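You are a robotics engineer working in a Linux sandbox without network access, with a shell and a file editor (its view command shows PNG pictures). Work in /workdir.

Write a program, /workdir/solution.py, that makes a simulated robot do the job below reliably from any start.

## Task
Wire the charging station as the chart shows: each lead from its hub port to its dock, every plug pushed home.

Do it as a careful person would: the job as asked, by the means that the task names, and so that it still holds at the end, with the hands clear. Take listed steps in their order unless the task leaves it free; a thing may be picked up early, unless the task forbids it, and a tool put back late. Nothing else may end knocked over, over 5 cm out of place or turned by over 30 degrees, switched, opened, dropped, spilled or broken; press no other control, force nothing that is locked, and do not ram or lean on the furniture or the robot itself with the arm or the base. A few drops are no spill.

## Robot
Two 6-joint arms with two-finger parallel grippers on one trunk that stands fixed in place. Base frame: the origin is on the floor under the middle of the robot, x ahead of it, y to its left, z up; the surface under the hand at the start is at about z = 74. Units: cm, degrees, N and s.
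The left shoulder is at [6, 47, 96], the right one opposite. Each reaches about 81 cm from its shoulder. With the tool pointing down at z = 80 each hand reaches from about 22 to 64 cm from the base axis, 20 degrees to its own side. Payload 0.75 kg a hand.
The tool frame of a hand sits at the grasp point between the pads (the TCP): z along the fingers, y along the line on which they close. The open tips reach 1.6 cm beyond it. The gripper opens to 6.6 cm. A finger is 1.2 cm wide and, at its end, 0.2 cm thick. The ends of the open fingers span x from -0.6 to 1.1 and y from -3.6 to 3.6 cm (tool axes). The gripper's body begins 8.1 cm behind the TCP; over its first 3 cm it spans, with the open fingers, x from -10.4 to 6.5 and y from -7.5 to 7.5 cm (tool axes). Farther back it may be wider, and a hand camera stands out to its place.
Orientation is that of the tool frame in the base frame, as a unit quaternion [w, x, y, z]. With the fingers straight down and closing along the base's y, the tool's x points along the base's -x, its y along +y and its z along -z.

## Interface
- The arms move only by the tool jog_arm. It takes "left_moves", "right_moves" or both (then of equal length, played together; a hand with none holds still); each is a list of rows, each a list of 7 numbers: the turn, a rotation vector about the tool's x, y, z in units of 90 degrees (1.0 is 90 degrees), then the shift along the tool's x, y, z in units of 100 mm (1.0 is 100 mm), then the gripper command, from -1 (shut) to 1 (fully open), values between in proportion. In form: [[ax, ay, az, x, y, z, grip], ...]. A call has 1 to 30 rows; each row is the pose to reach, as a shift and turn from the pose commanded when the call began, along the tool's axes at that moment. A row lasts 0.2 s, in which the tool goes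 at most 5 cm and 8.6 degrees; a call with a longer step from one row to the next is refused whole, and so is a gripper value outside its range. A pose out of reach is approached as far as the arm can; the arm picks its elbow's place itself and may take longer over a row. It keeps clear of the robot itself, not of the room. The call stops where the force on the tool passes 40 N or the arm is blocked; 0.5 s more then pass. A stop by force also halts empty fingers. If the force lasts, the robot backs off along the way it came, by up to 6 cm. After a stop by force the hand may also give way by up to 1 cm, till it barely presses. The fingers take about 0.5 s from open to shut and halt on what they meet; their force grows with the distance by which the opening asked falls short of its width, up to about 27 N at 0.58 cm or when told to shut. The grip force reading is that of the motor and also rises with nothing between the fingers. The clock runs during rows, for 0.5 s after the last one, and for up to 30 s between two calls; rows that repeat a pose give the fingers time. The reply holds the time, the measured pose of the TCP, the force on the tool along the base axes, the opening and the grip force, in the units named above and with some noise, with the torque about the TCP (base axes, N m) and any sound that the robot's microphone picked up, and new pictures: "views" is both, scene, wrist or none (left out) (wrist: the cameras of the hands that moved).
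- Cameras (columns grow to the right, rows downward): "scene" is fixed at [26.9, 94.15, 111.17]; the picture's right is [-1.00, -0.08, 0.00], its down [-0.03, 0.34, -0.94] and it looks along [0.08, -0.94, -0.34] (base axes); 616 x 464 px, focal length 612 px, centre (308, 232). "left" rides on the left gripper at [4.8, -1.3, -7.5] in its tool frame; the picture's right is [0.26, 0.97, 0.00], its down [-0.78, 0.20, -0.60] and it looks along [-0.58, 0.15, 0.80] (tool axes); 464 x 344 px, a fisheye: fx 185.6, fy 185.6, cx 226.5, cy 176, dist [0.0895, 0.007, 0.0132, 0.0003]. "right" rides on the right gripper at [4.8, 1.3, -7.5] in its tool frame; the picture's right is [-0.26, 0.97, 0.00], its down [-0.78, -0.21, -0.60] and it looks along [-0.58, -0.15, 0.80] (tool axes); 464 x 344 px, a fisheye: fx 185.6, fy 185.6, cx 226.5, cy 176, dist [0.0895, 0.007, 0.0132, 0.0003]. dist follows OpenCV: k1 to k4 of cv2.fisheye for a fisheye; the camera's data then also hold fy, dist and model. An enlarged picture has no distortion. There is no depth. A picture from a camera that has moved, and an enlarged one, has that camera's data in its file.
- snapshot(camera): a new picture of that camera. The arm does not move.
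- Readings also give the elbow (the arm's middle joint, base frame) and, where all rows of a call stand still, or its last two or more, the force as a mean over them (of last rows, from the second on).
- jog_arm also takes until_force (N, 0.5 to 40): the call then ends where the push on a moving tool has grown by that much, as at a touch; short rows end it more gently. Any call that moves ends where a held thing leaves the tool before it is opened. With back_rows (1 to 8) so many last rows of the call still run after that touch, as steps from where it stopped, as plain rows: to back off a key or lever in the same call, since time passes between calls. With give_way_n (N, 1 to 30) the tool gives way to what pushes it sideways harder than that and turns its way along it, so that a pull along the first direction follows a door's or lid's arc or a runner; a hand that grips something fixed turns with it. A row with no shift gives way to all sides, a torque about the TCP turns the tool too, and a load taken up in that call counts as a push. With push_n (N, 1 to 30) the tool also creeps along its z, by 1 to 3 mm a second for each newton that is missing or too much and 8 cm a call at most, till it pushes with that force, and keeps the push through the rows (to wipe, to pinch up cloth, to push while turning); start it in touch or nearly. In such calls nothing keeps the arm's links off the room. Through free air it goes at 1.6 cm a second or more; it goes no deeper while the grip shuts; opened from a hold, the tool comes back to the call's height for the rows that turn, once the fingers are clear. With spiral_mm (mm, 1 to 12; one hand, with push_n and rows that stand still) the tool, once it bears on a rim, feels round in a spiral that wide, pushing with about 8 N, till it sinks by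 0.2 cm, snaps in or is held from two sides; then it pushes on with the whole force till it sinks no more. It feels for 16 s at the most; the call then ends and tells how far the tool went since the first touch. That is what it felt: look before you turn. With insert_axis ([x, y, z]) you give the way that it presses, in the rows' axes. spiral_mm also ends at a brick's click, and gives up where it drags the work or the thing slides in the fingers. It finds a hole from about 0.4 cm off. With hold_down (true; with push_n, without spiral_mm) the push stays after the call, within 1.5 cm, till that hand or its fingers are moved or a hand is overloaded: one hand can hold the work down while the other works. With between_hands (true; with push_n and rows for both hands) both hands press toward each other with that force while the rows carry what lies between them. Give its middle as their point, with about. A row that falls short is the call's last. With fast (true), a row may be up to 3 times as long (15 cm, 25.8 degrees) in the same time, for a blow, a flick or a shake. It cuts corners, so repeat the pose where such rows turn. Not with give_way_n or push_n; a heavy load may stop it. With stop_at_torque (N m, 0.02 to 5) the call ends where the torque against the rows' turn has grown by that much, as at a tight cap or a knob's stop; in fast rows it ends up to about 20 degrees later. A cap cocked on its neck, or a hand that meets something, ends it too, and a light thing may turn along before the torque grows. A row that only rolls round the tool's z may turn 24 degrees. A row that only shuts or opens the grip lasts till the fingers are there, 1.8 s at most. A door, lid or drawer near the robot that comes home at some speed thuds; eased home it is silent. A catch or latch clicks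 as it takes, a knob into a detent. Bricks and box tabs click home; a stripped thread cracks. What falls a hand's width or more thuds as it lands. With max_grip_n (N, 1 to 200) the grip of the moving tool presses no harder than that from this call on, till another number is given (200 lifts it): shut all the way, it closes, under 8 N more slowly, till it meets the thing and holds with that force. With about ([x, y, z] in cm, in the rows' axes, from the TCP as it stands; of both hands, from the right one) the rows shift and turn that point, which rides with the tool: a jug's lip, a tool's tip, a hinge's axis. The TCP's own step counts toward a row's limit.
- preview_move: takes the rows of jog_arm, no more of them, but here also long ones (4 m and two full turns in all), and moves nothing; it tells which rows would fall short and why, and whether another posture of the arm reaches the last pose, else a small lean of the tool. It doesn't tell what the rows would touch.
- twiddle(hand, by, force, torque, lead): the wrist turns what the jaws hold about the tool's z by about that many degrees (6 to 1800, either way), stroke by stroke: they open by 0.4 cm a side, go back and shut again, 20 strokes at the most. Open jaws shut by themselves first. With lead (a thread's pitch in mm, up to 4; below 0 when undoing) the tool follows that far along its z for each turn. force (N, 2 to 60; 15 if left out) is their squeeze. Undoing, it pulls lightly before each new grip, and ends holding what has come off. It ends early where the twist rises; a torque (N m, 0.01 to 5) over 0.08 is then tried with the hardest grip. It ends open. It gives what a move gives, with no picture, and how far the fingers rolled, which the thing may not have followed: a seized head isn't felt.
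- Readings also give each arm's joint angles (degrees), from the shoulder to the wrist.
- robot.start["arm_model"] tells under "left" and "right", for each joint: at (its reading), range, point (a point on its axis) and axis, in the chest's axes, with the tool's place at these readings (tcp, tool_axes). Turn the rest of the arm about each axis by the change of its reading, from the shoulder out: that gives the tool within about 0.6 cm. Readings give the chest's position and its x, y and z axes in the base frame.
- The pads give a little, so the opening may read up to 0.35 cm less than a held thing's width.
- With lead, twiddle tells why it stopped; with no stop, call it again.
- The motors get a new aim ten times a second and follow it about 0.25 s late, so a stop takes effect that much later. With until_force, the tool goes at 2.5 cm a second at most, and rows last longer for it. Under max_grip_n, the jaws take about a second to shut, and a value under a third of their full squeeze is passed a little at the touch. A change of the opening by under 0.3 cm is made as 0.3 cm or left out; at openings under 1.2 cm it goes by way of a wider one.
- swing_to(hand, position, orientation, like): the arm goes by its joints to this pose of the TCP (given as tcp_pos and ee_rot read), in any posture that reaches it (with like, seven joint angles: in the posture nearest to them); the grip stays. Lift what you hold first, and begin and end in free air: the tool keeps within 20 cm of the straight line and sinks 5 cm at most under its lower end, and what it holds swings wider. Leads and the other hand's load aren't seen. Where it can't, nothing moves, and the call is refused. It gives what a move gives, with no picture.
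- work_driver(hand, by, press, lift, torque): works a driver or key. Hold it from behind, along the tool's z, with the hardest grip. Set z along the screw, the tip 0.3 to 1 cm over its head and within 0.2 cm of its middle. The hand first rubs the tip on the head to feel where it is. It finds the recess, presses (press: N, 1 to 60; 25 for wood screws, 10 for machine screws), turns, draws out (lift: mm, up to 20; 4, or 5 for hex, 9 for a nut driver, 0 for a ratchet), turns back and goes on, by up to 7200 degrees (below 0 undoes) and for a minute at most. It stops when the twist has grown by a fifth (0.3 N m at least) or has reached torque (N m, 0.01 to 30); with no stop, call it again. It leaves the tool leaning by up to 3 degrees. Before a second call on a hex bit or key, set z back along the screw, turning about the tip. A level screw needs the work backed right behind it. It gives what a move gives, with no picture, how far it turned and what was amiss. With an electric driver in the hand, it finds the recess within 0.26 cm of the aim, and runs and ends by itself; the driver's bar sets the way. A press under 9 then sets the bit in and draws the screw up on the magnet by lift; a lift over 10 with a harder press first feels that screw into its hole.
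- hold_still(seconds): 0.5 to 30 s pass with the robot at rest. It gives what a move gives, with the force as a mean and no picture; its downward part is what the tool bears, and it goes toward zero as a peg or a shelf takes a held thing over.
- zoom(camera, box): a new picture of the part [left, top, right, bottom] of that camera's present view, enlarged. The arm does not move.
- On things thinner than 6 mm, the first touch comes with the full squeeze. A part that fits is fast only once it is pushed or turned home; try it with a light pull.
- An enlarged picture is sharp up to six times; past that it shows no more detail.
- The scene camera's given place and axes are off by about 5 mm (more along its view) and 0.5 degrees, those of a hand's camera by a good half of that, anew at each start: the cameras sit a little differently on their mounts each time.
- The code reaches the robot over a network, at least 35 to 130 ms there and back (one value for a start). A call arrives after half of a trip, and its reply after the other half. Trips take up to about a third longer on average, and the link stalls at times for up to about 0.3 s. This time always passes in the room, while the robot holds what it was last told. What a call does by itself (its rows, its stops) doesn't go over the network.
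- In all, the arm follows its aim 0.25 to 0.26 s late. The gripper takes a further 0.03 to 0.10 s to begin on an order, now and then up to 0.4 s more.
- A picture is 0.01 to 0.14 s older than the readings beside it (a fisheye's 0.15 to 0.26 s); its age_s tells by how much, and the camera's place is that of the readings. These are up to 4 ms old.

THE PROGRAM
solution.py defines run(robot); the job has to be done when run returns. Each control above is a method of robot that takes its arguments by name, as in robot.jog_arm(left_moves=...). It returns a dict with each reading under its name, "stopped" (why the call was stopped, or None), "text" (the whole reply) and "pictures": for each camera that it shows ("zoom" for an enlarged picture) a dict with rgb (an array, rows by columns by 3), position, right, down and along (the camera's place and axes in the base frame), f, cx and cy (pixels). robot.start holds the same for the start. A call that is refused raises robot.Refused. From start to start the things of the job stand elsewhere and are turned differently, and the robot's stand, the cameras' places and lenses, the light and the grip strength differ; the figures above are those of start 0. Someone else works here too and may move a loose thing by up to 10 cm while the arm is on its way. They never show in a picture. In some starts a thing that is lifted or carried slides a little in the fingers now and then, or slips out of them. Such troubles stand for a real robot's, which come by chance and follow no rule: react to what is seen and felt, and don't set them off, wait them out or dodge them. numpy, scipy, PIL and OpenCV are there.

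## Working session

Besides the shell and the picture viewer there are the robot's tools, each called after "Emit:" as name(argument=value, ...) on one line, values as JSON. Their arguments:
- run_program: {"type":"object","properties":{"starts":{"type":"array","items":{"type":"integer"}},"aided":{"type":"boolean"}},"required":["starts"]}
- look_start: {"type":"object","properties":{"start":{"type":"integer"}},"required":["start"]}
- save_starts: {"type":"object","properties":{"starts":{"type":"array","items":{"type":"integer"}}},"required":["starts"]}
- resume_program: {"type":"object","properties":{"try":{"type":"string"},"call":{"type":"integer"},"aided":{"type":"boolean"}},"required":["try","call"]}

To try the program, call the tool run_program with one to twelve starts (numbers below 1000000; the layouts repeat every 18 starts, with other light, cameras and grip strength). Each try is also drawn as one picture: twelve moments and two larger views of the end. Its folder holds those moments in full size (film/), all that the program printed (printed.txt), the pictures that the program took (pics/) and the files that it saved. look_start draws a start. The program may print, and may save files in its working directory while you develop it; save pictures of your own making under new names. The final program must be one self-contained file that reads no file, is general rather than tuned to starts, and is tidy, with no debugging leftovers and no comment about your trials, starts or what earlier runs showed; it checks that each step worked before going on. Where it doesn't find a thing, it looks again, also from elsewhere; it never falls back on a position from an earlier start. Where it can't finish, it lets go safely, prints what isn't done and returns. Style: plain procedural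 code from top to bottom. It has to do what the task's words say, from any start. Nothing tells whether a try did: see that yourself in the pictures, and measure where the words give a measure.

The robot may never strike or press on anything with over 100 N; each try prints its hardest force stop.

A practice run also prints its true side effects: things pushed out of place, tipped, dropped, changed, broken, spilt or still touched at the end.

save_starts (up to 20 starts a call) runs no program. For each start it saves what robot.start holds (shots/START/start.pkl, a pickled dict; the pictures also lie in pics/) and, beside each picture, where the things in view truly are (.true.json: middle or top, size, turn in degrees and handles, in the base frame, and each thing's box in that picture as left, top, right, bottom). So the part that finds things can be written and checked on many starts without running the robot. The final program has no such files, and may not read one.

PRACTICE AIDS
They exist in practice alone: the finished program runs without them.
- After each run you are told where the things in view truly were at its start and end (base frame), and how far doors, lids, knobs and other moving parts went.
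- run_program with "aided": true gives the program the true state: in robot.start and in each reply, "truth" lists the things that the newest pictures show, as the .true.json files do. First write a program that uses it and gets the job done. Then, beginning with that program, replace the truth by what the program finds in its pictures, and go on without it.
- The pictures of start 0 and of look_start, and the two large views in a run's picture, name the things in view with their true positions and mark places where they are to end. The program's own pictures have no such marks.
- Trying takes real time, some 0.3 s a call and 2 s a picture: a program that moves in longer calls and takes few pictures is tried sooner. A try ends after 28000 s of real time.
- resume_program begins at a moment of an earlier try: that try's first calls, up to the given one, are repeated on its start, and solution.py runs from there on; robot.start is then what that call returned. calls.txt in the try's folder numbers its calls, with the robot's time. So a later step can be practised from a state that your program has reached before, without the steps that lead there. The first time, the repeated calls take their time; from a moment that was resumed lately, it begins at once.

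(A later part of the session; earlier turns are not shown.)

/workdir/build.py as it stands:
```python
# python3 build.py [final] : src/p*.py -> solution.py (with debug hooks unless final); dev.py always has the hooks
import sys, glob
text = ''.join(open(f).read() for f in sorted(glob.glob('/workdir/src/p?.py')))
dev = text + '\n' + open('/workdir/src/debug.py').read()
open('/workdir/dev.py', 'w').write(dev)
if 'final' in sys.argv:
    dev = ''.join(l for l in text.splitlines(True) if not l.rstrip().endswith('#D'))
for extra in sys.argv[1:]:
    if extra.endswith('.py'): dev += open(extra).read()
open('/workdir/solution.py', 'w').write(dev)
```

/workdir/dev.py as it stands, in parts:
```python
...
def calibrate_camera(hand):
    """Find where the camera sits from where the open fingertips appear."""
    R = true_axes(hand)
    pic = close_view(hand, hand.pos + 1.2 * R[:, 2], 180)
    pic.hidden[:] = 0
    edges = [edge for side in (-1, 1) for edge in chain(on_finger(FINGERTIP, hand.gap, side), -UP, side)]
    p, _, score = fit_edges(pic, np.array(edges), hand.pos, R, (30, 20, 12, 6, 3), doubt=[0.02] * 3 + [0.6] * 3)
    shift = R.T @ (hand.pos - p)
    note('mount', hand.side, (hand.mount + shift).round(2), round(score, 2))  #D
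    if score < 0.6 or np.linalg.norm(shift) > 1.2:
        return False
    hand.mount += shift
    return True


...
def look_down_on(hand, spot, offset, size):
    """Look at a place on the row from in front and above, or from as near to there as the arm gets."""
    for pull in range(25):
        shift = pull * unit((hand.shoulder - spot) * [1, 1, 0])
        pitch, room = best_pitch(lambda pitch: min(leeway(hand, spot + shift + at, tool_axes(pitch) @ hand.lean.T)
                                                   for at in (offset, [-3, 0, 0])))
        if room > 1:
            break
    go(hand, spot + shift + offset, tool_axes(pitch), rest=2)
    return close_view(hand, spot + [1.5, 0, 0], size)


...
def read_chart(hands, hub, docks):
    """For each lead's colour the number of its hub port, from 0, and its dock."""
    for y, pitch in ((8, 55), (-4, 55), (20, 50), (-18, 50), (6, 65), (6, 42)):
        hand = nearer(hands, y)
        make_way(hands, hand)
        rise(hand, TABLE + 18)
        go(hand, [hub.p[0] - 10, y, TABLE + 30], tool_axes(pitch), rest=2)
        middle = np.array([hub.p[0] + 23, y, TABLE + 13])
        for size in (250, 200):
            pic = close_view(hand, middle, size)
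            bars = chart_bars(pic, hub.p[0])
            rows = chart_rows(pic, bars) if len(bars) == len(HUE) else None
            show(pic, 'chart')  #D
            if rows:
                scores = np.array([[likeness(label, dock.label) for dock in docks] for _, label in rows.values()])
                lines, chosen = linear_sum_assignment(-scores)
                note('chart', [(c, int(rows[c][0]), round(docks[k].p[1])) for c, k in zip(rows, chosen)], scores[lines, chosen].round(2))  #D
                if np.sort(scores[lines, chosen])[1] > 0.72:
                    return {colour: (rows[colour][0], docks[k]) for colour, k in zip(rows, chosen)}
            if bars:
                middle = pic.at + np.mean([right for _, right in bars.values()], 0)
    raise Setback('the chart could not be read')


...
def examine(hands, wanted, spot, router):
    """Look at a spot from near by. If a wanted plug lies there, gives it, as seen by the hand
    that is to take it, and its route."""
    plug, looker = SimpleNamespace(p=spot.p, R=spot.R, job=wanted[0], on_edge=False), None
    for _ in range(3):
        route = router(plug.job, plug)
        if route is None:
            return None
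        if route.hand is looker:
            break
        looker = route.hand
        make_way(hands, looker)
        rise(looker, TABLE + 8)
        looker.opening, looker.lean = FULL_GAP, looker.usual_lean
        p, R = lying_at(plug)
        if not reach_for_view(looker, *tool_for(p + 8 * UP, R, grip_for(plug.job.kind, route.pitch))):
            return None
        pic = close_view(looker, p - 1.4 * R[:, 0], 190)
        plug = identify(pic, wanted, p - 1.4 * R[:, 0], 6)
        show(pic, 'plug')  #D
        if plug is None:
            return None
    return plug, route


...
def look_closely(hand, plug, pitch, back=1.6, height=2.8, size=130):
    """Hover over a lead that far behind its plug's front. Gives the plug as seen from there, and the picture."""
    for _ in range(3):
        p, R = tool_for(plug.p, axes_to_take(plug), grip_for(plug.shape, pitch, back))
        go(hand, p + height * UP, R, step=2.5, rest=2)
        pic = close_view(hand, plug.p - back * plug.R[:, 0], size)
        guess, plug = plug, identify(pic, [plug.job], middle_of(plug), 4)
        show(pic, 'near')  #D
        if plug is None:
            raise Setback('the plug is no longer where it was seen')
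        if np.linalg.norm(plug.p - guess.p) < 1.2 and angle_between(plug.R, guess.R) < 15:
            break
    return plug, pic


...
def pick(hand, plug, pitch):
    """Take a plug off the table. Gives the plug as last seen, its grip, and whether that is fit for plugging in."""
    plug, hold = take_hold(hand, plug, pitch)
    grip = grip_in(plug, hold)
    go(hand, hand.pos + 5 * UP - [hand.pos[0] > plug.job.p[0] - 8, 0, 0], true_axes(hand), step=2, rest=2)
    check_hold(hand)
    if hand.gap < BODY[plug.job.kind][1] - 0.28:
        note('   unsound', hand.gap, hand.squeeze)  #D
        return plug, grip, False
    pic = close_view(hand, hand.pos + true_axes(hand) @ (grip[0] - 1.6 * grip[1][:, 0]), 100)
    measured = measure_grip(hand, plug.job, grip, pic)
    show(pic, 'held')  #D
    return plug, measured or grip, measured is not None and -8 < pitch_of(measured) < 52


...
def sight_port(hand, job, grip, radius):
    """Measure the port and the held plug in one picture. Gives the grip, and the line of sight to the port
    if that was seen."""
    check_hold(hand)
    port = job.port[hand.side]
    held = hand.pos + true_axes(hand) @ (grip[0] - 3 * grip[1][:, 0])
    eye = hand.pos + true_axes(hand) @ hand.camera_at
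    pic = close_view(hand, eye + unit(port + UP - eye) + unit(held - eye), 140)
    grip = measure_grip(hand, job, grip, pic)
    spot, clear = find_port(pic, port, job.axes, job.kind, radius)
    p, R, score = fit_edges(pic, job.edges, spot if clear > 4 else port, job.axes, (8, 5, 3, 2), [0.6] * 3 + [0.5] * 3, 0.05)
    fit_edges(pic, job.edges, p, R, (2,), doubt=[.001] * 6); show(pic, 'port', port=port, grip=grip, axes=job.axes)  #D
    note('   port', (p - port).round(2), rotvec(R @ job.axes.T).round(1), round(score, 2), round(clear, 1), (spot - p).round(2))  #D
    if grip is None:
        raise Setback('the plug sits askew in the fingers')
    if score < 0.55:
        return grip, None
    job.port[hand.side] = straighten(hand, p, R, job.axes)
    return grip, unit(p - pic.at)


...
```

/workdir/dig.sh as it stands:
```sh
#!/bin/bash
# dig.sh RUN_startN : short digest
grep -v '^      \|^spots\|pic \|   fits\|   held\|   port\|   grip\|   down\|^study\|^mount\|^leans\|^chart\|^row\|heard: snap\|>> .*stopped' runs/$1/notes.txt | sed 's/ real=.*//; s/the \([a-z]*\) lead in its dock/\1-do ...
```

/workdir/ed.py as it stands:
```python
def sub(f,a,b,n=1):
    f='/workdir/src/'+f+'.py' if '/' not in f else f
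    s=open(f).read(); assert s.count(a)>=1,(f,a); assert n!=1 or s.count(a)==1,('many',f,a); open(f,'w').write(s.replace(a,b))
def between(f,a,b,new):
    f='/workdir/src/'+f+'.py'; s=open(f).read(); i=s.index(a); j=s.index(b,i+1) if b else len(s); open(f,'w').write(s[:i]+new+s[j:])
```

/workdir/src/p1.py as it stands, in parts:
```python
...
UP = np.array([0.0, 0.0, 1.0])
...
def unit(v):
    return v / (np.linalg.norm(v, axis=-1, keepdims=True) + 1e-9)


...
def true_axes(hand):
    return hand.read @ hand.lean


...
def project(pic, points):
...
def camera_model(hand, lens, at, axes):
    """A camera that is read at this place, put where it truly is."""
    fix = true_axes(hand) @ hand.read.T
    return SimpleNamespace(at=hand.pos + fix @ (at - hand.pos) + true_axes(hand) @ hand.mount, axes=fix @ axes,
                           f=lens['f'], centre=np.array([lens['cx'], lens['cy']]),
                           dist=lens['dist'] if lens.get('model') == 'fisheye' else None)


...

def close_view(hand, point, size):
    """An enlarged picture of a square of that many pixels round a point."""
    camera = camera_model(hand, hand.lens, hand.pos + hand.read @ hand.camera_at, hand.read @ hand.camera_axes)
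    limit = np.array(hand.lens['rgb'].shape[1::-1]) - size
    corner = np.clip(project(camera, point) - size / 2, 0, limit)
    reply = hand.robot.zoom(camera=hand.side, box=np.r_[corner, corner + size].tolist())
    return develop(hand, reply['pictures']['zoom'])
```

View /workdir/v/a.png

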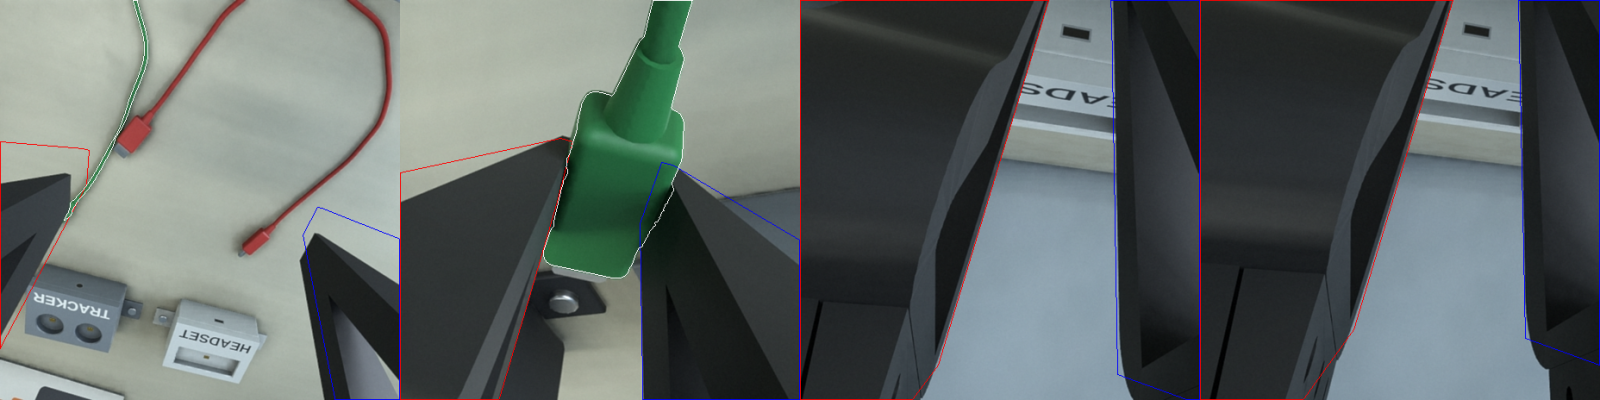

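```bash
cd /workdir && cat > e8.py <<'EOF'
from ed import *
sub('p1','''def close_view(hand, point, size):
    """An enlarged picture of a square of that many pixels round a point."""
    camera = camera_model(hand, hand.lens, hand.pos + hand.read @ hand.camera_at, hand.read @ hand.camera_axes)
    limit = np.array(hand.lens['rgb'].shape[1::-1]) - size
    corner = np.clip(project(camera, point) - size / 2, 0, limit)
''','''def close_view(hand, size, *points):
    """An enlarged picture of a square of that many pixels, centred on these points."""
    camera = camera_model(hand, hand.lens, hand.pos + hand.read @ hand.camera_at, hand.read @ hand.camera_axes)
    limit = np.array(hand.lens['rgb'].shape[1::-1]) - size
    corner = np.clip(project(camera, points).mean(0) - size / 2, 0, limit)
''')
sub('p2','close_view(hand, hand.pos + 1.2 * R[:, 2], 180)','close_view(hand, 180, hand.pos + 1.2 * R[:, 2])')
sub('p4','close_view(hand, spot + [1.5, 0, 0], size)','close_view(hand, size, spot + [1.5, 0, 0])')
sub('p4','close_view(hand, middle, size)','close_view(hand, size, middle)')
sub('p5','close_view(looker, p - 1.4 * R[:, 0], 190)','close_view(looker, 190, p - 1.4 * R[:, 0])')
sub('p5','close_view(hand, plug.p - back * plug.R[:, 0], size)','close_view(hand, size, plug.p - back * plug.R[:, 0])')
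sub('p5','close_view(hand, hand.pos + true_axes(hand) @ (grip[0] - 1.6 * grip[1][:, 0]), 100)','close_view(hand, 100, hand.pos + true_axes(hand) @ (grip[0] - 1.6 * grip[1][:, 0]))')
sub('p5','''    held = hand.pos + true_axes(hand) @ (grip[0] - 3 * grip[1][:, 0])
    eye = hand.pos + true_axes(hand) @ hand.camera_at
    pic = close_view(hand, eye + unit(port + UP - eye) + unit(held - eye), 140)
''','''    pic = close_view(hand, 140, port + UP, hand.pos + true_axes(hand) @ (grip[0] - 3 * grip[1][:, 0]))
''')
EOF
python3 e8.py && python3 build.py && python3 -c "import dev" && grep -n 'close_view(' src/p*.py | cut -c1-150; for s in 20 21 23 25 28 30 49 53 37 40 44; do echo "== $s: $(./dig.sh 035_start$s | grep -E 'SETBACK|stuck|miss|AGAIN|unsound|pop|False\||short' | sed 's/| clearance \([-0-9.]*\) True/ cl \1/g; s/| hemmed 0.0 0.0//g; s/| insp [a-z]* [a-z]* -\?0.[012][0-9]*//g' | cut -c1-230)"; done; python3 t_gd.py 035 | tail -12
```

```text
src/p1.py:356:def close_view(hand, size, *points):
src/p2.py:103:    pic = close_view(hand, 180, hand.pos + 1.2 * R[:, 2])
src/p4.py:63:    return close_view(hand, size, spot + [1.5, 0, 0])
src/p4.py:138:            pic = close_view(hand, size, middle)
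src/p5.py:201:        pic = close_view(looker, 190, p - 1.4 * R[:, 0])
src/p5.py:323:        pic = close_view(hand, size, plug.p - back * plug.R[:, 0])
src/p5.py:441:    pic = close_view(hand, 100, hand.pos + true_axes(hand) @ (grip[0] - 1.6 * grip[1][:, 0]))
src/p5.py:492:    pic = close_view(hand, 140, port + UP, hand.pos + true_axes(hand) @ (grip[0] - 3 * grip[1][:, 0]))
== 20: green-dock 1 t=206.5|aside red wide left 5 [49. 29.2 74.4] 27 cl -0.7| unsound 0.31 9.7| put [43.4 55.4 74.5]
green-dock 2 t=239.4|route left 15 slim [46.4 24.7 74.2] -69 True cl 0.2| unsound 0.24 26.2| put [43.4 25.4 74.5]
yellow-hub 0 t=409.5|route right 5 wide [ 43.5 -44.6 74.2] -13 False cl 5.8| put [34.4 0.4 74.5]
yellow-dock 0 t=486.5|route right 25 barrel [ 34.5 -32.7 74.1] -75 False cl 10.8| put [34.4 -4.6 74.5]
red-dock 0 t=607.8|route left -5 barrel [29.8 24.5 74.5] 120 False cl 13.4| put [34.4 0.4 74.5]
== 21: red-hub 0 t=360.1|route left 25 wide [48.6 38.2 74.8] 32 False cl 4.9| put [39.5 0. 74.5]
red-hub 1 t=391.9|route right 25 wide [39.7 -0.5 73.8] -35 True cl 13.1| R miss 0.26| R snap 0.75
red-dock 0 t=451.3|route left 25 barrel [41.5 30.9 74.8] 74 False cl 9.1| put [39.5 2.5 74.5]
yellow-dock 0 t=564.4|route right 25 barrel [ 41.1 -42.6 74.1] -74 False cl 9.3| put [42.5 0. 74.5]
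== 23: yellow-hub 0 t=325.6|route right 5 wide [ 43.3 -39.8 74.3] -16 False cl 6.3| put [34.5 -2. 74.5]
yellow-dock 0 t=396.6|route right 25 barrel [ 36.9 -28.1 74.4] -75 False cl 8.7| put [34.5 -2. 74.5]
red-dock 0 t=512.6|route left 25 barrel [37.6 42.6 74.4] 52 False cl 9.3| put [34.5 3. 74.5]
== 25: orange-hub 0 t=266.6|route right 25 wide [48.1 -8.2 74.2] 40 True cl 0.5| unsound 0.31 11.7| put [43.4 -9.7 74.5]
yellow-dock 0 t=431.0|route right 25 barrel [ 37.2 -43. 74.5] -72 False cl 8.3| put [34.4 2.8 74.5]
red-hub 0 t=510.1|route left -5 wide [34.2 43.1 74.5] 11 False cl 12.4| put [34.4 2.8 74.5]
red-dock 0 t=584.8|route left 25 barrel [38.2 32.3 74.6] 70 False cl 7.5| put [37.4 -7.2 74.5]
== 28: yellow-hub 0 t=278.8|route right 25 wide [ 46. -42.9 74.3] -56 False cl 5.5| put [39.5 0.3 74.5]
yellow-dock 0 t=349.4|route right 35 barrel [ 38.2 -32.8 74.5] -80 False cl 12.2| put [39.5 7.8 74.5]
red-dock 0 t=463.0|route left 25 barrel [38.3 42.2 74.9] 81 False cl 11.8| put [39.5 0.3 74.5]
== 30: red-dock 0 t=404.5|route left 25 barrel [42.9 37. 74.6] 51 False cl 9.1| hemmed 1.0 0.0| unsound 0.19 31.2| put [39. 1.2 74.5]
yellow-hub 0 t=489.5|route right -5 wide [ 38.9 -44.3 74.6] -10 False cl 12.6| put [39. 1.2 74.5]
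yellow-hub 1 t=523.6|route left 30 wide [40. 1.8 74.3] 31 True cl 13.8| R miss 0.26| R snap 0.74
yellow-dock 0 t=584.9|route right 25 barrel [ 43.4 -30.1 74.6] -66 False cl 7.5| put [39. -1.3 74.5]
== 49: JOB orange-dock 0 t=68.0|aside yellow barrel right 5 [ 50. -33.6 74.3] 34 cl 0.6| unsound 0.33 5.4| put [ 32.7 -35.7 74.5]
orange-hub 0 t=286.8|route left 30 wide [37.2 15.2 74.8] 71 True cl 3.8| hemmed 0.14 0.17| unsound 0.3 32.6| put [35.7 1.8 74.5]
red-dock 0 t=464.9|route left 25 barrel [31.1 43.5 74.6] 59 False cl 10.4| put [32.7 4.3 74.5]
yellow-hub 0 t=551.0|route right 5 wide [ 38.8 -40.4 74.2] -9 False cl 5.5| put [38.7 -0.7 74.5]
yellow-dock 0 t=627.0|route right 25 barrel [ 31.7 -29.2 74.4] -74 False cl 9.1| put [38.7 -0.7 74.5]
== 53: red-dock 0 t=395.5|route left 25 barrel [35. 44. 74.4] 89 False cl 9.8| put [34.6 -2.1 74.5]
yellow-hub 0 t=472.8|route right 5 wide [ 43.3 -44.9 74.3] -17 False cl 6.2| put [34.6 -2.1 74.5]
yellow-dock 0 t=545.1|route right 25 barrel [ 37. -33. 74.8] -73 False cl 8.7| put [34.6 -2.1 74.5]
== 37: green-dock 1 t=209.3|aside red wide left 15 [49.4 32.7 74.1] 26 cl -0.1| unsound 0.34 6.5| put [43.2 55.7 74.5]
yellow-hub 0 t=367.5|route right 5 wide [ 43.2 -44.6 74.4] -15 False cl 6.3| put [34.2 -4.3 74.5]
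yellow-dock 0 t=444.0|route right 25 barrel [ 36.2 -32.3 74.3] -75 False cl 9.1| put [34.2 -4.3 74.5]
red-dock 0 t=565.6|route left 25 barrel [37.2 39.8 74.3] 56 False cl 9.5| put [34.2 0.7 74.5]
== 40: yellow-hub 0 t=339.6|route right 5 wide [ 43.4 -44.4 74.4] -13 False cl 5.8| put [34.3 -1.9 74.5]
yellow-dock 0 t=412.9|route right 25 barrel [ 34.2 -32.3 73.9] -76 False cl 10.7| put [34.3 -4.4 74.5]
red-dock 0 t=525.3|route left 25 barrel [38. 40.2 74.7] 57 False cl 8.5| put [34.3 0.6 74.5]
== 44: red-dock 0 t=356.1|route left 25 barrel [38.3 37.6 74.6] 52 False cl 8.6| hemmed 1.0 0.0| unsound 0.25 26.9| put [34.7 -1.9 74.5]
yellow-hub 0 t=441.3|route right 5 wide [ 43.3 -44.8 74.2] -13 False cl 6.2| put [34.7 -1.9 74.5]
yellow-dock 0 t=516.6|route right 25 barrel [ 39. -32.8 75.1] -69 False cl 7.0| put [34.7 -4.4 74.5]
035 grips 212 second 0
wide False 98 depth below underside [-0.18 -0.11 -0.06 -0.01  0.07]
slim False 32 depth below underside [-0.18 -0.16 -0.13 -0.08 -0.01]
barrel False 63 depth below underside [-0.15 -0.04 -0.01  0.03  0.12]
[]
{'snap': 88, 'stuck': 0, 'miss': 2, 'other': 103}
```

```bash
cd /workdir && cp -r src src_v8
```

```text
(no output)
```

Emit:
run_program(starts=[51,101,102,103,104,106,107,108,109,110,111,112])

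```text
start 51: the program ran to its end; ended at 651 s after 637 calls; force stops 0; side effects: none; picture: runs/036_start51/film.png
truly, at the start (base frame, cm): green lead middle [28.7, 20.0, 74.2]; green wide plug middle [35.2, 8.6, 74.5], turned -123.0 degrees; green slim plug middle [43.2, 21.2, 74.5], turned -123.0 degrees; red lead middle [26.2, 38.6, 74.2]; red wide plug middle [33.5, 26.8, 74.5], turned -116.0 degrees; red barrel plug middle [40.0, 40.3, 74.6], turned -116.0 degrees; yellow lead middle [33.3, -26.0, 74.2]; yellow wide plug middle [43.8, -17.0, 74.5], turned -82.0 degrees; yellow barrel plug middle [45.9, -31.8, 74.6], turned -82.0 degrees; orange lead middle [26.7, -1.9, 74.2]; orange wide plug middle [40.3, 0.8, 74.5], turned -111.0 degrees; orange slim plug middle [34.8, -13.1, 74.5], turned -111.0 degrees; wiring chart middle [74.8, 10.1, 87.3], turned -96.0 degrees
truly, at the end (base frame, cm): green lead middle [38.1, 24.6, 75.1]; green wide plug middle [48.0, 11.1, 76.4], turned -91.0 degrees; green slim plug middle [47.9, 39.4, 76.4], turned -87.0 degrees; red lead middle [38.4, -6.2, 76.3]; red wide plug middle [47.9, 6.9, 76.4], turned -87.0 degrees; red barrel plug middle [48.1, -14.5, 76.4], turned -90.0 degrees; yellow lead middle [39.0, 13.8, 77.0]; yellow wide plug middle [48.0, 3.1, 76.4], turned -91.0 degrees; yellow barrel plug middle [48.1, 24.5, 76.4], turned -90.0 degrees; orange lead middle [38.1, -15.3, 75.0]; orange wide plug middle [48.0, -1.0, 76.3], turned -89.0 degrees; orange slim plug middle [47.9, -29.4, 76.4], turned -93.0 degrees
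All plugs are home.

start 101: the program ran to its end; ended at 668 s after 631 calls; force stops 0; side effects: none; picture: runs/036_start101/film.png
truly, at the start (base frame, cm): green lead middle [26.8, 8.9, 74.2]; green wide plug middle [40.5, 6.7, 74.5], turned -66.0 degrees; green slim plug middle [34.5, 20.5, 74.5], turned -67.0 degrees; red lead middle [25.8, 36.8, 74.2]; red wide plug middle [36.3, 27.7, 74.5], turned -98.0 degrees; red barrel plug middle [38.5, 42.5, 74.6], turned -98.0 degrees; yellow lead middle [33.1, -16.2, 74.2]; yellow wide plug middle [44.9, -8.8, 74.5], turned -91.0 degrees; yellow barrel plug middle [44.8, -23.8, 74.6], turned -91.0 degrees; orange lead middle [26.6, 2.6, 74.3]; orange wide plug middle [37.5, 11.6, 74.5], turned -80.0 degrees; orange slim plug middle [38.9, -3.3, 74.5], turned -85.0 degrees; wiring chart middle [70.5, -5.0, 87.3], turned -98.0 degrees
truly, at the end (base frame, cm): green lead middle [38.1, 25.2, 75.0]; green wide plug middle [48.0, 11.0, 76.4], turned -90.0 degrees; green slim plug middle [47.9, 39.5, 76.4], turned -89.0 degrees; red lead middle [38.0, -4.6, 76.9]; red wide plug middle [48.0, 7.0, 76.4], turned -90.0 degrees; red barrel plug middle [48.1, -14.5, 76.4], turned -90.0 degrees; yellow lead middle [39.0, 13.8, 77.0]; yellow wide plug middle [48.0, 3.0, 76.4], turned -92.0 degrees; yellow barrel plug middle [48.1, 24.5, 76.4], turned -89.0 degrees; orange lead middle [38.3, -15.1, 74.9]; orange wide plug middle [48.0, -1.0, 76.3], turned -90.0 degrees; orange slim plug middle [47.9, -29.5, 76.4], turned -91.0 degrees
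All plugs are home.

start 102: the program ran to its end; ended at 727 s after 698 calls; force stops 0; side effects: none; picture: runs/036_start102/film.png
truly, at the start (base frame, cm): green lead middle [37.8, 15.5, 74.2]; green wide plug middle [48.6, 6.6, 74.5], turned -97.0 degrees; green slim plug middle [50.2, 21.5, 74.5], turned -96.0 degrees; red lead middle [32.6, 27.0, 74.4]; red wide plug middle [45.9, 27.1, 74.5], turned -57.0 degrees; red barrel plug middle [39.6, 38.9, 74.6], turned -59.0 degrees; yellow lead middle [31.5, -34.7, 74.2]; yellow wide plug middle [36.7, -21.9, 74.5], turned -55.0 degrees; yellow barrel plug middle [45.4, -34.1, 74.6], turned -55.0 degrees; orange lead middle [30.3, -3.8, 74.2]; orange wide plug middle [42.7, 2.5, 74.5], turned -96.0 degrees; orange slim plug middle [41.0, -12.4, 74.5], turned -96.0 degrees
truly, at the end (base frame, cm): green lead middle [43.1, 25.2, 75.0]; green wide plug middle [53.0, 11.0, 76.3], turned -90.0 degrees; green slim plug middle [52.9, 39.4, 76.4], turned -88.0 degrees; red lead middle [44.7, -2.5, 75.7]; red wide plug middle [53.0, 7.0, 76.4], turned -90.0 degrees; red barrel plug middle [53.0, -14.4, 76.4], turned -92.0 degrees; yellow lead middle [43.1, 14.7, 77.2]; yellow wide plug middle [53.0, 3.0, 76.4], turned -90.0 degrees; yellow barrel plug middle [53.0, 24.5, 76.5], turned -89.0 degrees; orange lead middle [43.1, -15.2, 75.0]; orange wide plug middle [53.0, -1.1, 76.4], turned -88.0 degrees; orange slim plug middle [52.9, -29.4, 76.4], turned -93.0 degrees
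All plugs are home.

start 103: the program ran to its end; ended at 690 s after 656 calls; force stops 0; side effects: none; picture: runs/036_start103/film.png
truly, at the start (base frame, cm): green lead middle [24.8, 18.0, 74.3]; green wide plug middle [37.4, 12.2, 74.5], turned -82.0 degrees; green slim plug middle [35.3, 27.0, 74.5], turned -82.0 degrees; red lead middle [25.0, 34.8, 74.2]; red wide plug middle [38.9, 36.0, 74.5], turned -53.0 degrees; red barrel plug middle [29.8, 47.9, 74.6], turned -53.0 degrees; yellow lead middle [35.0, -35.0, 74.2]; yellow wide plug middle [40.5, -22.2, 74.5], turned -56.0 degrees; yellow barrel plug middle [48.9, -34.7, 74.6], turned -56.0 degrees; orange lead middle [27.2, 8.7, 74.2]; orange wide plug middle [38.5, 16.7, 74.5], turned -87.0 degrees; orange slim plug middle [39.2, 1.7, 74.5], turned -87.0 degrees; wiring chart middle [67.1, 14.7, 87.3], turned -82.0 degrees
truly, at the end (base frame, cm): green lead middle [33.1, 30.2, 75.1]; green wide plug middle [43.0, 16.0, 76.5], turned -91.0 degrees; green slim plug middle [42.9, 44.5, 76.4], turned -88.0 degrees; red lead middle [34.2, 1.5, 75.7]; red wide plug middle [43.0, 11.9, 76.4], turned -88.0 degrees; red barrel plug middle [43.0, -9.4, 76.4], turned -92.0 degrees; yellow lead middle [32.9, 18.8, 77.0]; yellow wide plug middle [43.0, 8.0, 76.4], turned -91.0 degrees; yellow barrel plug middle [43.0, 29.5, 76.4], turned -90.0 degrees; orange lead middle [33.4, -9.8, 75.0]; orange wide plug middle [43.0, 4.0, 76.4], turned -90.0 degrees; orange slim plug middle [42.9, -24.4, 76.4], turned -92.0 degrees
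All plugs are home.

start 104: the program ran to its end; ended at 1230 s after 1159 calls; force stops 0; side effects: none; picture: runs/036_start104/film.png
truly, at the start (base frame, cm): green lead middle [32.7, 8.8, 74.2]; green wide plug middle [46.1, 3.0, 74.5], turned -77.0 degrees; green slim plug middle [42.6, 17.6, 74.5], turned -77.0 degrees; red lead middle [32.2, 27.4, 74.2]; red wide plug middle [46.1, 26.2, 74.5], turned -62.0 degrees; red barrel plug middle [39.2, 39.5, 74.6], turned -62.0 degrees; yellow lead middle [26.4, -32.4, 74.2]; yellow wide plug middle [39.9, -28.8, 74.5], turned -108.0 degrees; yellow barrel plug middle [35.3, -43.1, 74.6], turned -108.0 degrees; orange lead middle [25.3, -12.7, 74.2]; orange wide plug middle [30.9, 0.1, 74.5], turned -56.0 degrees; orange slim plug middle [39.1, -12.5, 74.5], turned -56.0 degrees
truly, at the end (base frame, cm): green lead middle [38.1, 20.7, 74.9]; green wide plug middle [48.0, 6.1, 76.3], turned -91.0 degrees; green slim plug middle [47.9, 34.4, 76.4], turned -87.0 degrees; red lead middle [37.1, -10.4, 75.2]; red wide plug middle [48.0, 1.9, 76.4], turned -88.0 degrees; red barrel plug middle [47.6, -19.6, 76.3], turned 92.0 degrees; yellow lead middle [38.1, 9.7, 76.9]; yellow wide plug middle [48.0, -1.9, 76.4], turned -92.0 degrees; yellow barrel plug middle [48.0, 19.5, 76.3], turned -90.0 degrees; orange lead middle [38.0, -19.6, 75.0]; orange wide plug middle [48.0, -6.0, 76.4], turned -90.0 degrees; orange slim plug middle [47.9, -34.2, 76.4], turned -98.0 degrees
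the red lead in its dock: the port could not be made out
the red lead in its dock: the port could not be made out
the red lead in its dock: the port could not be made out
the red lead in its dock: the port could not be made out
the red lead in its dock: the port could not be made out
the red lead in its dock: the port could not be made out
the red lead in its dock: the port could not be made out
the red lead in its dock: the port could not be made out
the red lead in its dock: the port could not be made out
Not done: the red lead in its dock

start 106: the program ran to its end; ended at 696 s after 618 calls; force stops 0; side effects: none; picture: runs/036_start106/film.png
truly, at the start (base frame, cm): green lead middle [31.4, 15.2, 74.3]; green wide plug middle [44.1, 9.4, 74.5], turned -82.0 degrees; green slim plug middle [41.9, 24.2, 74.5], turned -82.0 degrees; red lead middle [28.8, 32.2, 74.2]; red wide plug middle [42.6, 30.7, 74.5], turned -64.0 degrees; red barrel plug middle [35.9, 44.1, 74.6], turned -64.0 degrees; yellow lead middle [39.1, -40.7, 74.2]; yellow wide plug middle [44.1, -27.7, 74.5], turned -54.0 degrees; yellow barrel plug middle [53.0, -39.8, 74.6], turned -54.0 degrees; orange lead middle [38.6, 8.9, 74.2]; orange wide plug middle [52.1, 12.2, 74.5], turned -109.0 degrees; orange slim plug middle [47.2, -1.9, 74.5], turned -109.0 degrees
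truly, at the end (base frame, cm): green lead middle [43.1, 24.9, 75.0]; green wide plug middle [53.0, 11.0, 76.4], turned -91.0 degrees; green slim plug middle [52.9, 39.4, 76.4], turned -88.0 degrees; red lead middle [43.1, -5.5, 76.7]; red wide plug middle [53.0, 7.0, 76.4], turned -89.0 degrees; red barrel plug middle [53.1, -14.5, 76.5], turned -90.0 degrees; yellow lead middle [43.8, 14.9, 76.9]; yellow wide plug middle [53.0, 3.1, 76.3], turned -91.0 degrees; yellow barrel plug middle [53.1, 24.5, 76.4], turned -90.0 degrees; orange lead middle [43.2, -15.0, 75.0]; orange wide plug middle [53.0, -1.0, 76.4], turned -89.0 degrees; orange slim plug middle [52.9, -29.5, 76.4], turned -91.0 degrees
All plugs are home.

start 107: the program ran to its end; ended at 654 s after 627 calls; force stops 0; side effects: none; picture: runs/036_start107/film.png
truly, at the start (base frame, cm): green lead middle [25.1, 16.1, 74.3]; green wide plug middle [33.4, 4.9, 74.5], turned -110.0 degrees; green slim plug middle [38.6, 19.0, 74.5], turned -111.0 degrees; red lead middle [30.4, 28.0, 74.2]; red wide plug middle [45.5, 25.5, 74.5], turned -56.0 degrees; red barrel plug middle [37.0, 37.8, 74.6], turned -56.0 degrees; yellow lead middle [33.5, -28.1, 74.2]; yellow wide plug middle [44.5, -19.6, 74.5], turned -85.0 degrees; yellow barrel plug middle [45.9, -34.5, 74.6], turned -85.0 degrees; orange lead middle [28.9, 2.0, 74.2]; orange wide plug middle [42.8, 2.2, 74.5], turned -122.0 degrees; orange slim plug middle [34.8, -10.5, 74.5], turned -122.0 degrees; wiring chart middle [72.1, 14.6, 87.3], turned -89.0 degrees
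truly, at the end (base frame, cm): green lead middle [38.8, 23.5, 75.0]; green wide plug middle [47.9, 11.0, 76.3], turned -89.0 degrees; green slim plug middle [47.9, 39.5, 76.4], turned -89.0 degrees; red lead middle [39.1, 0.0, 75.2]; red wide plug middle [47.9, 7.1, 76.4], turned -92.0 degrees; red barrel plug middle [48.0, -14.5, 76.4], turned 90.0 degrees; yellow lead middle [38.0, 14.9, 77.1]; yellow wide plug middle [48.0, 3.0, 76.4], turned -90.0 degrees; yellow barrel plug middle [48.0, 24.5, 76.5], turned -90.0 degrees; orange lead middle [38.1, -15.1, 74.9]; orange wide plug middle [48.0, -1.0, 76.3], turned -89.0 degrees; orange slim plug middle [47.9, -29.4, 76.4], turned -93.0 degrees
All plugs are home.

start 108: the program ran to its end; ended at 655 s after 646 calls; force stops 0; side effects: none; picture: runs/036_start108/film.png
truly, at the start (base frame, cm): green lead middle [28.8, 21.4, 74.2]; green wide plug middle [36.9, 10.1, 74.5], turned -112.0 degrees; green slim plug middle [42.4, 24.0, 74.5], turned -112.0 degrees; red lead middle [26.5, 39.2, 74.2]; red wide plug middle [37.7, 31.0, 74.5], turned -94.0 degrees; red barrel plug middle [38.7, 46.0, 74.6], turned -94.0 degrees; yellow lead middle [27.6, -24.5, 74.2]; yellow wide plug middle [41.5, -25.1, 74.5], turned -125.0 degrees; yellow barrel plug middle [32.9, -37.4, 74.6], turned -125.0 degrees; orange lead middle [31.8, 7.6, 74.3]; orange wide plug middle [45.4, 10.8, 74.5], turned -110.0 degrees; orange slim plug middle [40.3, -3.3, 74.5], turned -110.0 degrees; wiring chart middle [73.1, -0.9, 87.3], turned -96.0 degrees
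truly, at the end (base frame, cm): green lead middle [38.1, 25.3, 75.0]; green wide plug middle [48.0, 11.0, 76.3], turned -91.0 degrees; green slim plug middle [47.9, 39.5, 76.4], turned -89.0 degrees; red lead middle [38.7, -5.1, 76.7]; red wide plug middle [48.0, 7.0, 76.4], turned -90.0 degrees; red barrel plug middle [48.0, -14.5, 76.5], turned -91.0 degrees; yellow lead middle [38.0, 15.0, 77.0]; yellow wide plug middle [48.0, 3.0, 76.4], turned -91.0 degrees; yellow barrel plug middle [48.0, 24.5, 76.5], turned -91.0 degrees; orange lead middle [38.2, -15.3, 75.0]; orange wide plug middle [48.0, -1.0, 76.4], turned -89.0 degrees; orange slim plug middle [47.9, -29.5, 76.4], turned -91.0 degrees
the green lead in its dock: stopped in row 1 (left hand): the held thing left the tool; the commanded pose is now the measured one
All plugs are home.

start 109: the program ran to its end; ended at 657 s after 645 calls; force stops 0; side effects: none; picture: runs/036_start109/film.png
truly, at the start (base frame, cm): green lead middle [27.5, 20.5, 74.4]; green wide plug middle [36.0, 9.5, 74.5], turned -112.0 degrees; green slim plug middle [40.9, 23.6, 74.5], turned -109.0 degrees; red lead middle [34.2, 32.1, 74.2]; red wide plug middle [48.0, 31.4, 74.5], turned -60.0 degrees; red barrel plug middle [40.6, 44.4, 74.6], turned -60.0 degrees; yellow lead middle [29.3, -18.9, 74.2]; yellow wide plug middle [43.2, -18.4, 74.5], turned -121.0 degrees; yellow barrel plug middle [35.6, -31.3, 74.6], turned -121.0 degrees; orange lead middle [31.5, 0.8, 74.2]; orange wide plug middle [44.8, 4.8, 74.5], turned -106.0 degrees; orange slim plug middle [40.6, -9.6, 74.5], turned -106.0 degrees; wiring chart middle [74.5, 16.3, 87.3], turned -83.0 degrees
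truly, at the end (base frame, cm): green lead middle [38.1, 25.3, 75.0]; green wide plug middle [48.0, 11.1, 76.4], turned -91.0 degrees; green slim plug middle [47.9, 39.5, 76.4], turned -88.0 degrees; red lead middle [38.4, -5.9, 76.5]; red wide plug middle [48.0, 7.0, 76.4], turned -89.0 degrees; red barrel plug middle [48.0, -14.5, 76.4], turned -90.0 degrees; yellow lead middle [39.1, 13.3, 76.9]; yellow wide plug middle [48.0, 3.1, 76.4], turned -91.0 degrees; yellow barrel plug middle [48.0, 24.5, 76.4], turned -90.0 degrees; orange lead middle [38.2, -15.3, 75.0]; orange wide plug middle [48.0, -1.0, 76.3], turned -89.0 degrees; orange slim plug middle [47.9, -29.4, 76.4], turned -92.0 degrees
All plugs are home.

start 110: the program ran to its end; ended at 727 s after 663 calls; force stops 0; side effects: none; picture: runs/036_start110/film.png
truly, at the start (base frame, cm): green lead middle [32.6, 16.7, 74.3]; green wide plug middle [43.2, 7.7, 74.5], turned -98.0 degrees; green slim plug middle [45.1, 22.6, 74.5], turned -97.0 degrees; red lead middle [33.7, 29.2, 74.3]; red wide plug middle [47.6, 28.8, 74.5], turned -59.0 degrees; red barrel plug middle [39.9, 41.6, 74.6], turned -59.0 degrees; yellow lead middle [29.5, -30.7, 74.2]; yellow wide plug middle [39.6, -21.1, 74.5], turned -79.0 degrees; yellow barrel plug middle [42.5, -35.9, 74.6], turned -79.0 degrees; orange lead middle [26.4, -6.3, 74.2]; orange wide plug middle [38.1, 1.2, 74.5], turned -90.0 degrees; orange slim plug middle [37.9, -13.8, 74.5], turned -90.0 degrees; wiring chart middle [75.7, 4.4, 87.3], turned -85.0 degrees
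truly, at the end (base frame, cm): green lead middle [41.5, 21.5, 76.1]; green wide plug middle [48.0, 11.0, 76.4], turned -90.0 degrees; green slim plug middle [47.9, 39.4, 76.4], turned -86.0 degrees; red lead middle [41.6, 2.1, 76.2]; red wide plug middle [48.0, 7.1, 76.4], turned -92.0 degrees; red barrel plug middle [48.1, -14.5, 76.4], turned -91.0 degrees; yellow lead middle [39.7, 12.4, 75.4]; yellow wide plug middle [48.0, 3.1, 76.3], turned -92.0 degrees; yellow barrel plug middle [48.0, 24.5, 76.3], turned -89.0 degrees; orange lead middle [38.2, -15.3, 75.0]; orange wide plug middle [48.0, -1.0, 76.3], turned -90.0 degrees; orange slim plug middle [47.9, -29.5, 76.4], turned -91.0 degrees
All plugs are home.

start 111: the program ran to its end; ended at 754 s after 733 calls; force stops 0; side effects: none; picture: runs/036_start111/film.png
truly, at the start (base frame, cm): green lead middle [35.6, 3.3, 74.2]; green wide plug middle [48.2, -2.5, 74.5], turned -82.0 degrees; green slim plug middle [46.0, 12.3, 74.5], turned -82.0 degrees; red lead middle [28.0, 19.3, 74.3]; red wide plug middle [38.4, 9.9, 74.6], turned -102.0 degrees; red barrel plug middle [40.7, 24.7, 74.6], turned -100.0 degrees; yellow lead middle [30.2, -40.4, 74.2]; yellow wide plug middle [36.8, -28.1, 74.5], turned -61.0 degrees; yellow barrel plug middle [44.1, -41.1, 74.6], turned -61.0 degrees; orange lead middle [30.4, -12.9, 74.2]; orange wide plug middle [43.2, -7.3, 74.5], turned -99.0 degrees; orange slim plug middle [40.7, -22.1, 74.5], turned -99.0 degrees
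truly, at the end (base frame, cm): green lead middle [43.1, 15.3, 75.0]; green wide plug middle [53.0, 1.1, 76.3], turned -91.0 degrees; green slim plug middle [52.9, 29.4, 76.4], turned -88.0 degrees; red lead middle [44.1, -13.1, 76.9]; red wide plug middle [53.0, -3.0, 76.4], turned -89.0 degrees; red barrel plug middle [53.1, -24.5, 76.4], turned -90.0 degrees; yellow lead middle [42.9, 4.9, 77.1]; yellow wide plug middle [53.0, -7.0, 76.4], turned -92.0 degrees; yellow barrel plug middle [53.0, 14.5, 76.5], turned -89.0 degrees; orange lead middle [43.2, -25.3, 75.0]; orange wide plug middle [53.0, -11.0, 76.4], turned -89.0 degrees; orange slim plug middle [52.9, -39.5, 76.4], turned -91.0 degrees
All plugs are home.

start 112: the program ran to its end; ended at 664 s after 632 calls; force stops 0; side effects: none; picture: runs/036_start112/film.png
truly, at the start (base frame, cm): green lead middle [30.3, 14.3, 74.2]; green wide plug middle [44.2, 15.1, 74.5], turned -54.0 degrees; green slim plug middle [35.4, 27.2, 74.5], turned -54.0 degrees; red lead middle [31.8, 47.2, 74.2]; red wide plug middle [40.6, 36.4, 74.5], turned -108.0 degrees; red barrel plug middle [45.3, 50.6, 74.6], turned -108.0 degrees; yellow lead middle [30.8, -34.0, 74.2]; yellow wide plug middle [37.0, -21.6, 74.5], turned -59.0 degrees; yellow barrel plug middle [44.7, -34.4, 74.6], turned -59.0 degrees; orange lead middle [27.2, -5.6, 74.2]; orange wide plug middle [37.9, 3.3, 74.5], turned -83.0 degrees; orange slim plug middle [39.6, -11.7, 74.5], turned -83.0 degrees; wiring chart middle [73.8, 7.9, 87.3], turned -86.0 degrees
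truly, at the end (base frame, cm): green lead middle [38.1, 25.2, 75.0]; green wide plug middle [48.0, 11.1, 76.3], turned -91.0 degrees; green slim plug middle [47.9, 39.5, 76.4], turned -88.0 degrees; red lead middle [38.7, -6.3, 76.3]; red wide plug middle [48.0, 7.0, 76.4], turned -89.0 degrees; red barrel plug middle [48.0, -14.5, 76.5], turned -90.0 degrees; yellow lead middle [39.0, 13.7, 77.0]; yellow wide plug middle [48.0, 3.1, 76.4], turned -91.0 degrees; yellow barrel plug middle [48.1, 24.5, 76.4], turned -90.0 degrees; orange lead middle [38.2, -15.3, 75.0]; orange wide plug middle [48.0, -1.0, 76.4], turned -89.0 degrees; orange slim plug middle [47.9, -29.4, 76.4], turned -92.0 degrees
All plugs are home.
```

```bash
cd /workdir; ./dig.sh 036_start104 | grep 'red-dock' | sed 's/| clearance \([-0-9.]*\) True/ cl \1/g; s/| hemmed 0.0 0.0//g' | cut -c1-260; grep -n 'JOB the red lead in its dock [12] ' runs/036_start104/notes.txt; awk '/JOB the red lead in its dock 1 /,/JOB the red lead in its dock 4 /' runs/036_start104/notes.txt | grep -v '^spots\|low ' | cut -c1-180 | head -90
```

```text
red-dock 0 t=374.6|route left 25 barrel [38.9 37.3 74. ] 64 False cl 7.1| put [34.5 -4.7 74.5]
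red-dock 1 t=419.5|route right 10 barrel [35.7 -2.8 74.2] 6 True cl 13.1|SETBACK the port could not be made out
red-dock 2 t=462.6|route right 10 barrel [ 45.6 -20. 74.5] 4 True cl 4.4|SETBACK the port could not be made out
red-dock 3 t=499.6|route right 10 barrel [ 45.9 -19.1 74.5] 5 True cl 4.1|SETBACK the port could not be made out
red-dock 4 t=536.9|route right 10 barrel [ 45.9 -19.1 74.5] 4 True| unsound 0.21 33.6| put [ 43.5 -19.7 74.5]
red-dock 5 t=566.5|route right 10 barrel [ 42.8 -20.3 74.4] -1 True cl 6.5|SETBACK the port could not be made out
red-dock 6 t=605.8|route right 10 barrel [ 45.8 -19.4 74.4] 0 True cl 4.5|SETBACK the port could not be made out
red-dock 7 t=641.6|route right 10 barrel [ 45.6 -19.6 74.4] -1 True cl 4.6|SETBACK the port could not be made out
red-dock 8 t=677.6|route right 10 barrel [ 45.9 -19.5 74.4] -1 True| unsound 0.17 32.9| put [ 43.5 -27.2 74.5]
red-dock 9 t=707.4|route right 10 barrel [ 42.4 -29.1 74.5] -28 True cl 5.1|SETBACK the port could not be made out
red-dock 10 t=748.9|route right 10 barrel [ 46.1 -19.4 74.4] 4 True cl 4.1|SETBACK the port could not be made out
red-dock 11 t=785.7|route right 10 barrel [ 45.9 -19.1 74.5] 5 True cl 4.1|SETBACK the port could not be made out
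red-dock 12 t=822.4|route right 10 barrel [ 46.1 -19. 74.4] 4 True| unsound 0.17 33.2| put [ 40.5 -14.7 74.5]
red-dock 13 t=857.4|route right 10 barrel [ 40. -15.4 74.2] 12 True cl 8.9| R miss 0.14| R stuck 0.64
yellow-dock 3 t=1151.7|route left 30 barrel [37.1 10.8 74.5] 51 True cl 9.9| hemmed 0.21 0.0| R snap 0.82| insp orange slim 0.13| insp orange wide 0.07| insp yellow wide 0.1| insp red wide -0.01| insp green wide 0.07| insp yellow barrel 0.19| insp green slim 0
290:JOB the red lead in its dock 1 t=419.5 real=669 cpu=45
321:JOB the red lead in its dock 2 t=462.6 real=742 cpu=48
JOB the red lead in its dock 1 t=419.5 real=669 cpu=45
   fits 0.88 [('barrel', 10.3, 0.99), ('wide', 3.3, 0.32)] (array([35.68, -2.81, 74.19]), array([ 6.,  2., -3.]))
   [pic 70 plug]
route right 10 barrel [35.7 -2.8 74.2] 6 True
   clearance 13.1 True
   fits 0.97 [('barrel', 9.5, 0.96), ('wide', 5.2, 0.51)] (array([35.89, -2.37, 74.46]), array([ 6.,  2., -0.]))
   [pic 71 near]
   hemmed 0.0 0.0
   grip barrel 1.7 1.6 -0.03 down [-0.07  0.03  0.3 ] [ 0.  -0.1  0.6] gap -0.07 13.0 438.9
   held [-1.63  0.04  1.64] [-0.1 13.4 -0.1] 5.4 0.83 1.05 29.2 1
   held [-1.71  0.04  1.69] [ 0.2 12.3 -0.1] 6.3 1.0 1.05 28.7 1
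   [pic 73 port]
   port [-0.83  0.16  0.61] [-0.2  0.1  0. ] 0.15 3.2 [ 0.85 -1.29 -0.28]
   held [-1.75  0.04  1.69] [ 0.4 11.6 -0.1] 6.3 1.0 1.05 29.2 1
   [pic 74 port]
   port [-0.71  0.25  0.52] [ 0.2  0.5 -0.1] 0.26 0.7 [ 0.71  0.32 -1.65]
   held [-1.71  0.04  1.68] [ 0.4 11.9 -0.1] 6.4 1.0 1.05 29.6 1
   [pic 75 port]
   port [-0.86  0.14  0.71] [-0.3  0.3 -0. ] 0.34 3.4 [ 0.87 -1.28 -0.67]
   held [-1.64  0.02  1.63] [ 0.2 13.  -0.1] 6.0 0.91 1.05 29.4 1
   [pic 76 port]
   port [-0.75 -0.    0.58] [-0.6  0.3  0.4] 0.17 0.8 [0.75 0.7  0.55]
   held [-1.69  0.04  1.67] [ 0.2 12.6 -0.1] 6.1 0.93 1.05 28.9 1
   [pic 77 port]
   port [ 0.27  0.25 -1.  ] [-0.4 -0.4  0.2] 0.35 8.5 [-0.28  0.15  0.36]
SETBACK the port could not be made out
JOB the red lead in its dock 2 t=462.6 real=742 cpu=48
   fits 0.93 [('barrel', 10.1, 0.99), ('wide', 3.2, 0.32)] (array([ 45.65, -19.97,  74.49]), array([ 4.,  3., -3.]))
   [pic 80 plug]
route right 10 barrel [ 45.6 -20.   74.5] 4 True
   clearance 4.4 True
   fits 0.93 [('barrel', 9.8, 0.97), ('wide', 5.1, 0.49)] (array([ 45.68, -19.66,  74.62]), array([ 4.,  3., -1.]))
   [pic 81 near]
   hemmed 0.0 0.0
   grip barrel 1.7 1.6 -0.03 down [0.07 0.05 0.27] [ 1.2  0.2 -0.7] gap -0.07 13.7 476.6
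   held [-1.49  0.03  1.56] [-0.4 14.3  0. ] 5.4 0.82 1.05 29.5 1
   held [-1.5   0.03  1.6 ] [-0.1 13.7 -0. ] 6.6 1.0 1.05 29.3 1
   [pic 83 port]
   port [-0.78 -0.01  0.55] [-0.6  0.2  0.3] 0.28 3.5 [ 0.79 -1.12 -0.19]
   held [-1.48  0.03  1.59] [-0.1 13.3 -0. ] 6.6 0.99 1.05 28.5 1
   [pic 84 port]
   port [-0.92  0.32  0.69] [-0.5  0.3  0.3] 0.37 0.7 [ 0.91  0.41 -0.26]
   held [-1.49  0.02  1.59] [-0.1 13.7 -0. ] 6.6 1.0 1.05 29.2 1
   [pic 85 port]
   port [-0.89 -0.02  0.65] [-0.9  0.1  0.5] 0.3 3.3 [ 0.9  -1.15 -0.58]
   held [-1.53  0.02  1.55] [-0.2 13.6 -0. ] 6.1 0.92 1.05 28.9 1
   [pic 86 port]
   port [0.05 0.   0.16] [-0.3  0.1  0.2] 0.19 0.9 [-0.06  0.6   0.97]
   held [-1.5   0.02  1.53] [-0.3 13.8  0. ] 5.9 0.87 1.05 28.8 1
   [pic 87 port]
   port [ 0.84  0.42 -1.36] [-0.7  0.3  0.4] 0.34 6.3 [-0.85 -0.15  0.6 ]
SETBACK the port could not be made out
JOB the red lead in its dock 3 t=499.6 real=810 cpu=51
   fits 0.91 [('barrel', 10.2, 1.0), ('wide', 3.0, 0.3)] (array([ 45.89, -19.11,  74.45]), array([ 5.,  2., -4.]))
   [pic 90 plug]
route right 10 barrel [ 45.9 -19.1  74.5] 5 True
   clearance 4.1 True
   fits 0.96 [('barrel', 9.4, 0.93), ('wide', 4.6, 0.44)] (array([ 46.02, -18.68,  74.61]), array([5., 1., 1.]))
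   [pic 91 near]
   hemmed 0.0 0.0
   grip barrel 1.7 1.6 -0.03 down [-0.03  0.05  0.27] [-1.5 -1.2  0.2] gap -0.03 6.3 514.2
   held [-1.52 -0.    1.55] [-0.2 12.7  0. ] 5.8 0.77 1.05 28.4 1
   held [-1.53  0.03  1.57] [ 0.  11.9 -0. ] 6.5 1.0 1.05 29.2 1
   [pic 93 port]
   port [-0.94  0.01  0.7 ] [-0.7  0.4  0.5] 0.37 3.4 [ 0.95 -1.11 -0.47]
   held [-1.55  0.03  1.59] [ 0.  11.7 -0. ] 6.6 1.0 1.05 28.5 1
   [pic 94 port]
   port [-0.73  0.22  0.51] [ 0.2  0.  -0.2] 0.31 0.6 [ 0.74 -0.65 -0.15]
   held [-1.55  0.03  1.55] [ 0.  11.5  0. ] 6.7 1.0 1.05 28.5 1
   [pic 95 port]
   port [-0.91  0.09  0.68] [-0.4  0.2  0.3] 0.26 3.3 [ 0.92 -1.15 -0.64]
   held [-1.55  0.03  1.55] [-0.1 12.   0. ] 5.9 0.87 1.05 28.9 1
   [pic 96 port]
   port [-0.4  -0.    0.39] [-0.5  0.2  0.3] 0.19 0.6 [0.39 0.53 0.71]
   held [-1.54  0.04  1.56] [-0.2 11.7 -0. ] 6.0 0.86 1.05 28.6 1
   [pic 97 port]
   port [-0.11  0.48 -0.81] [-0.8  0.1  0.5] 0.27 8.0 [ 0.1  -0.08 -0.06]
SETBACK the port could not be made out
JOB the red lead in its dock 4 t=536.9 real=879 cpu=55
```

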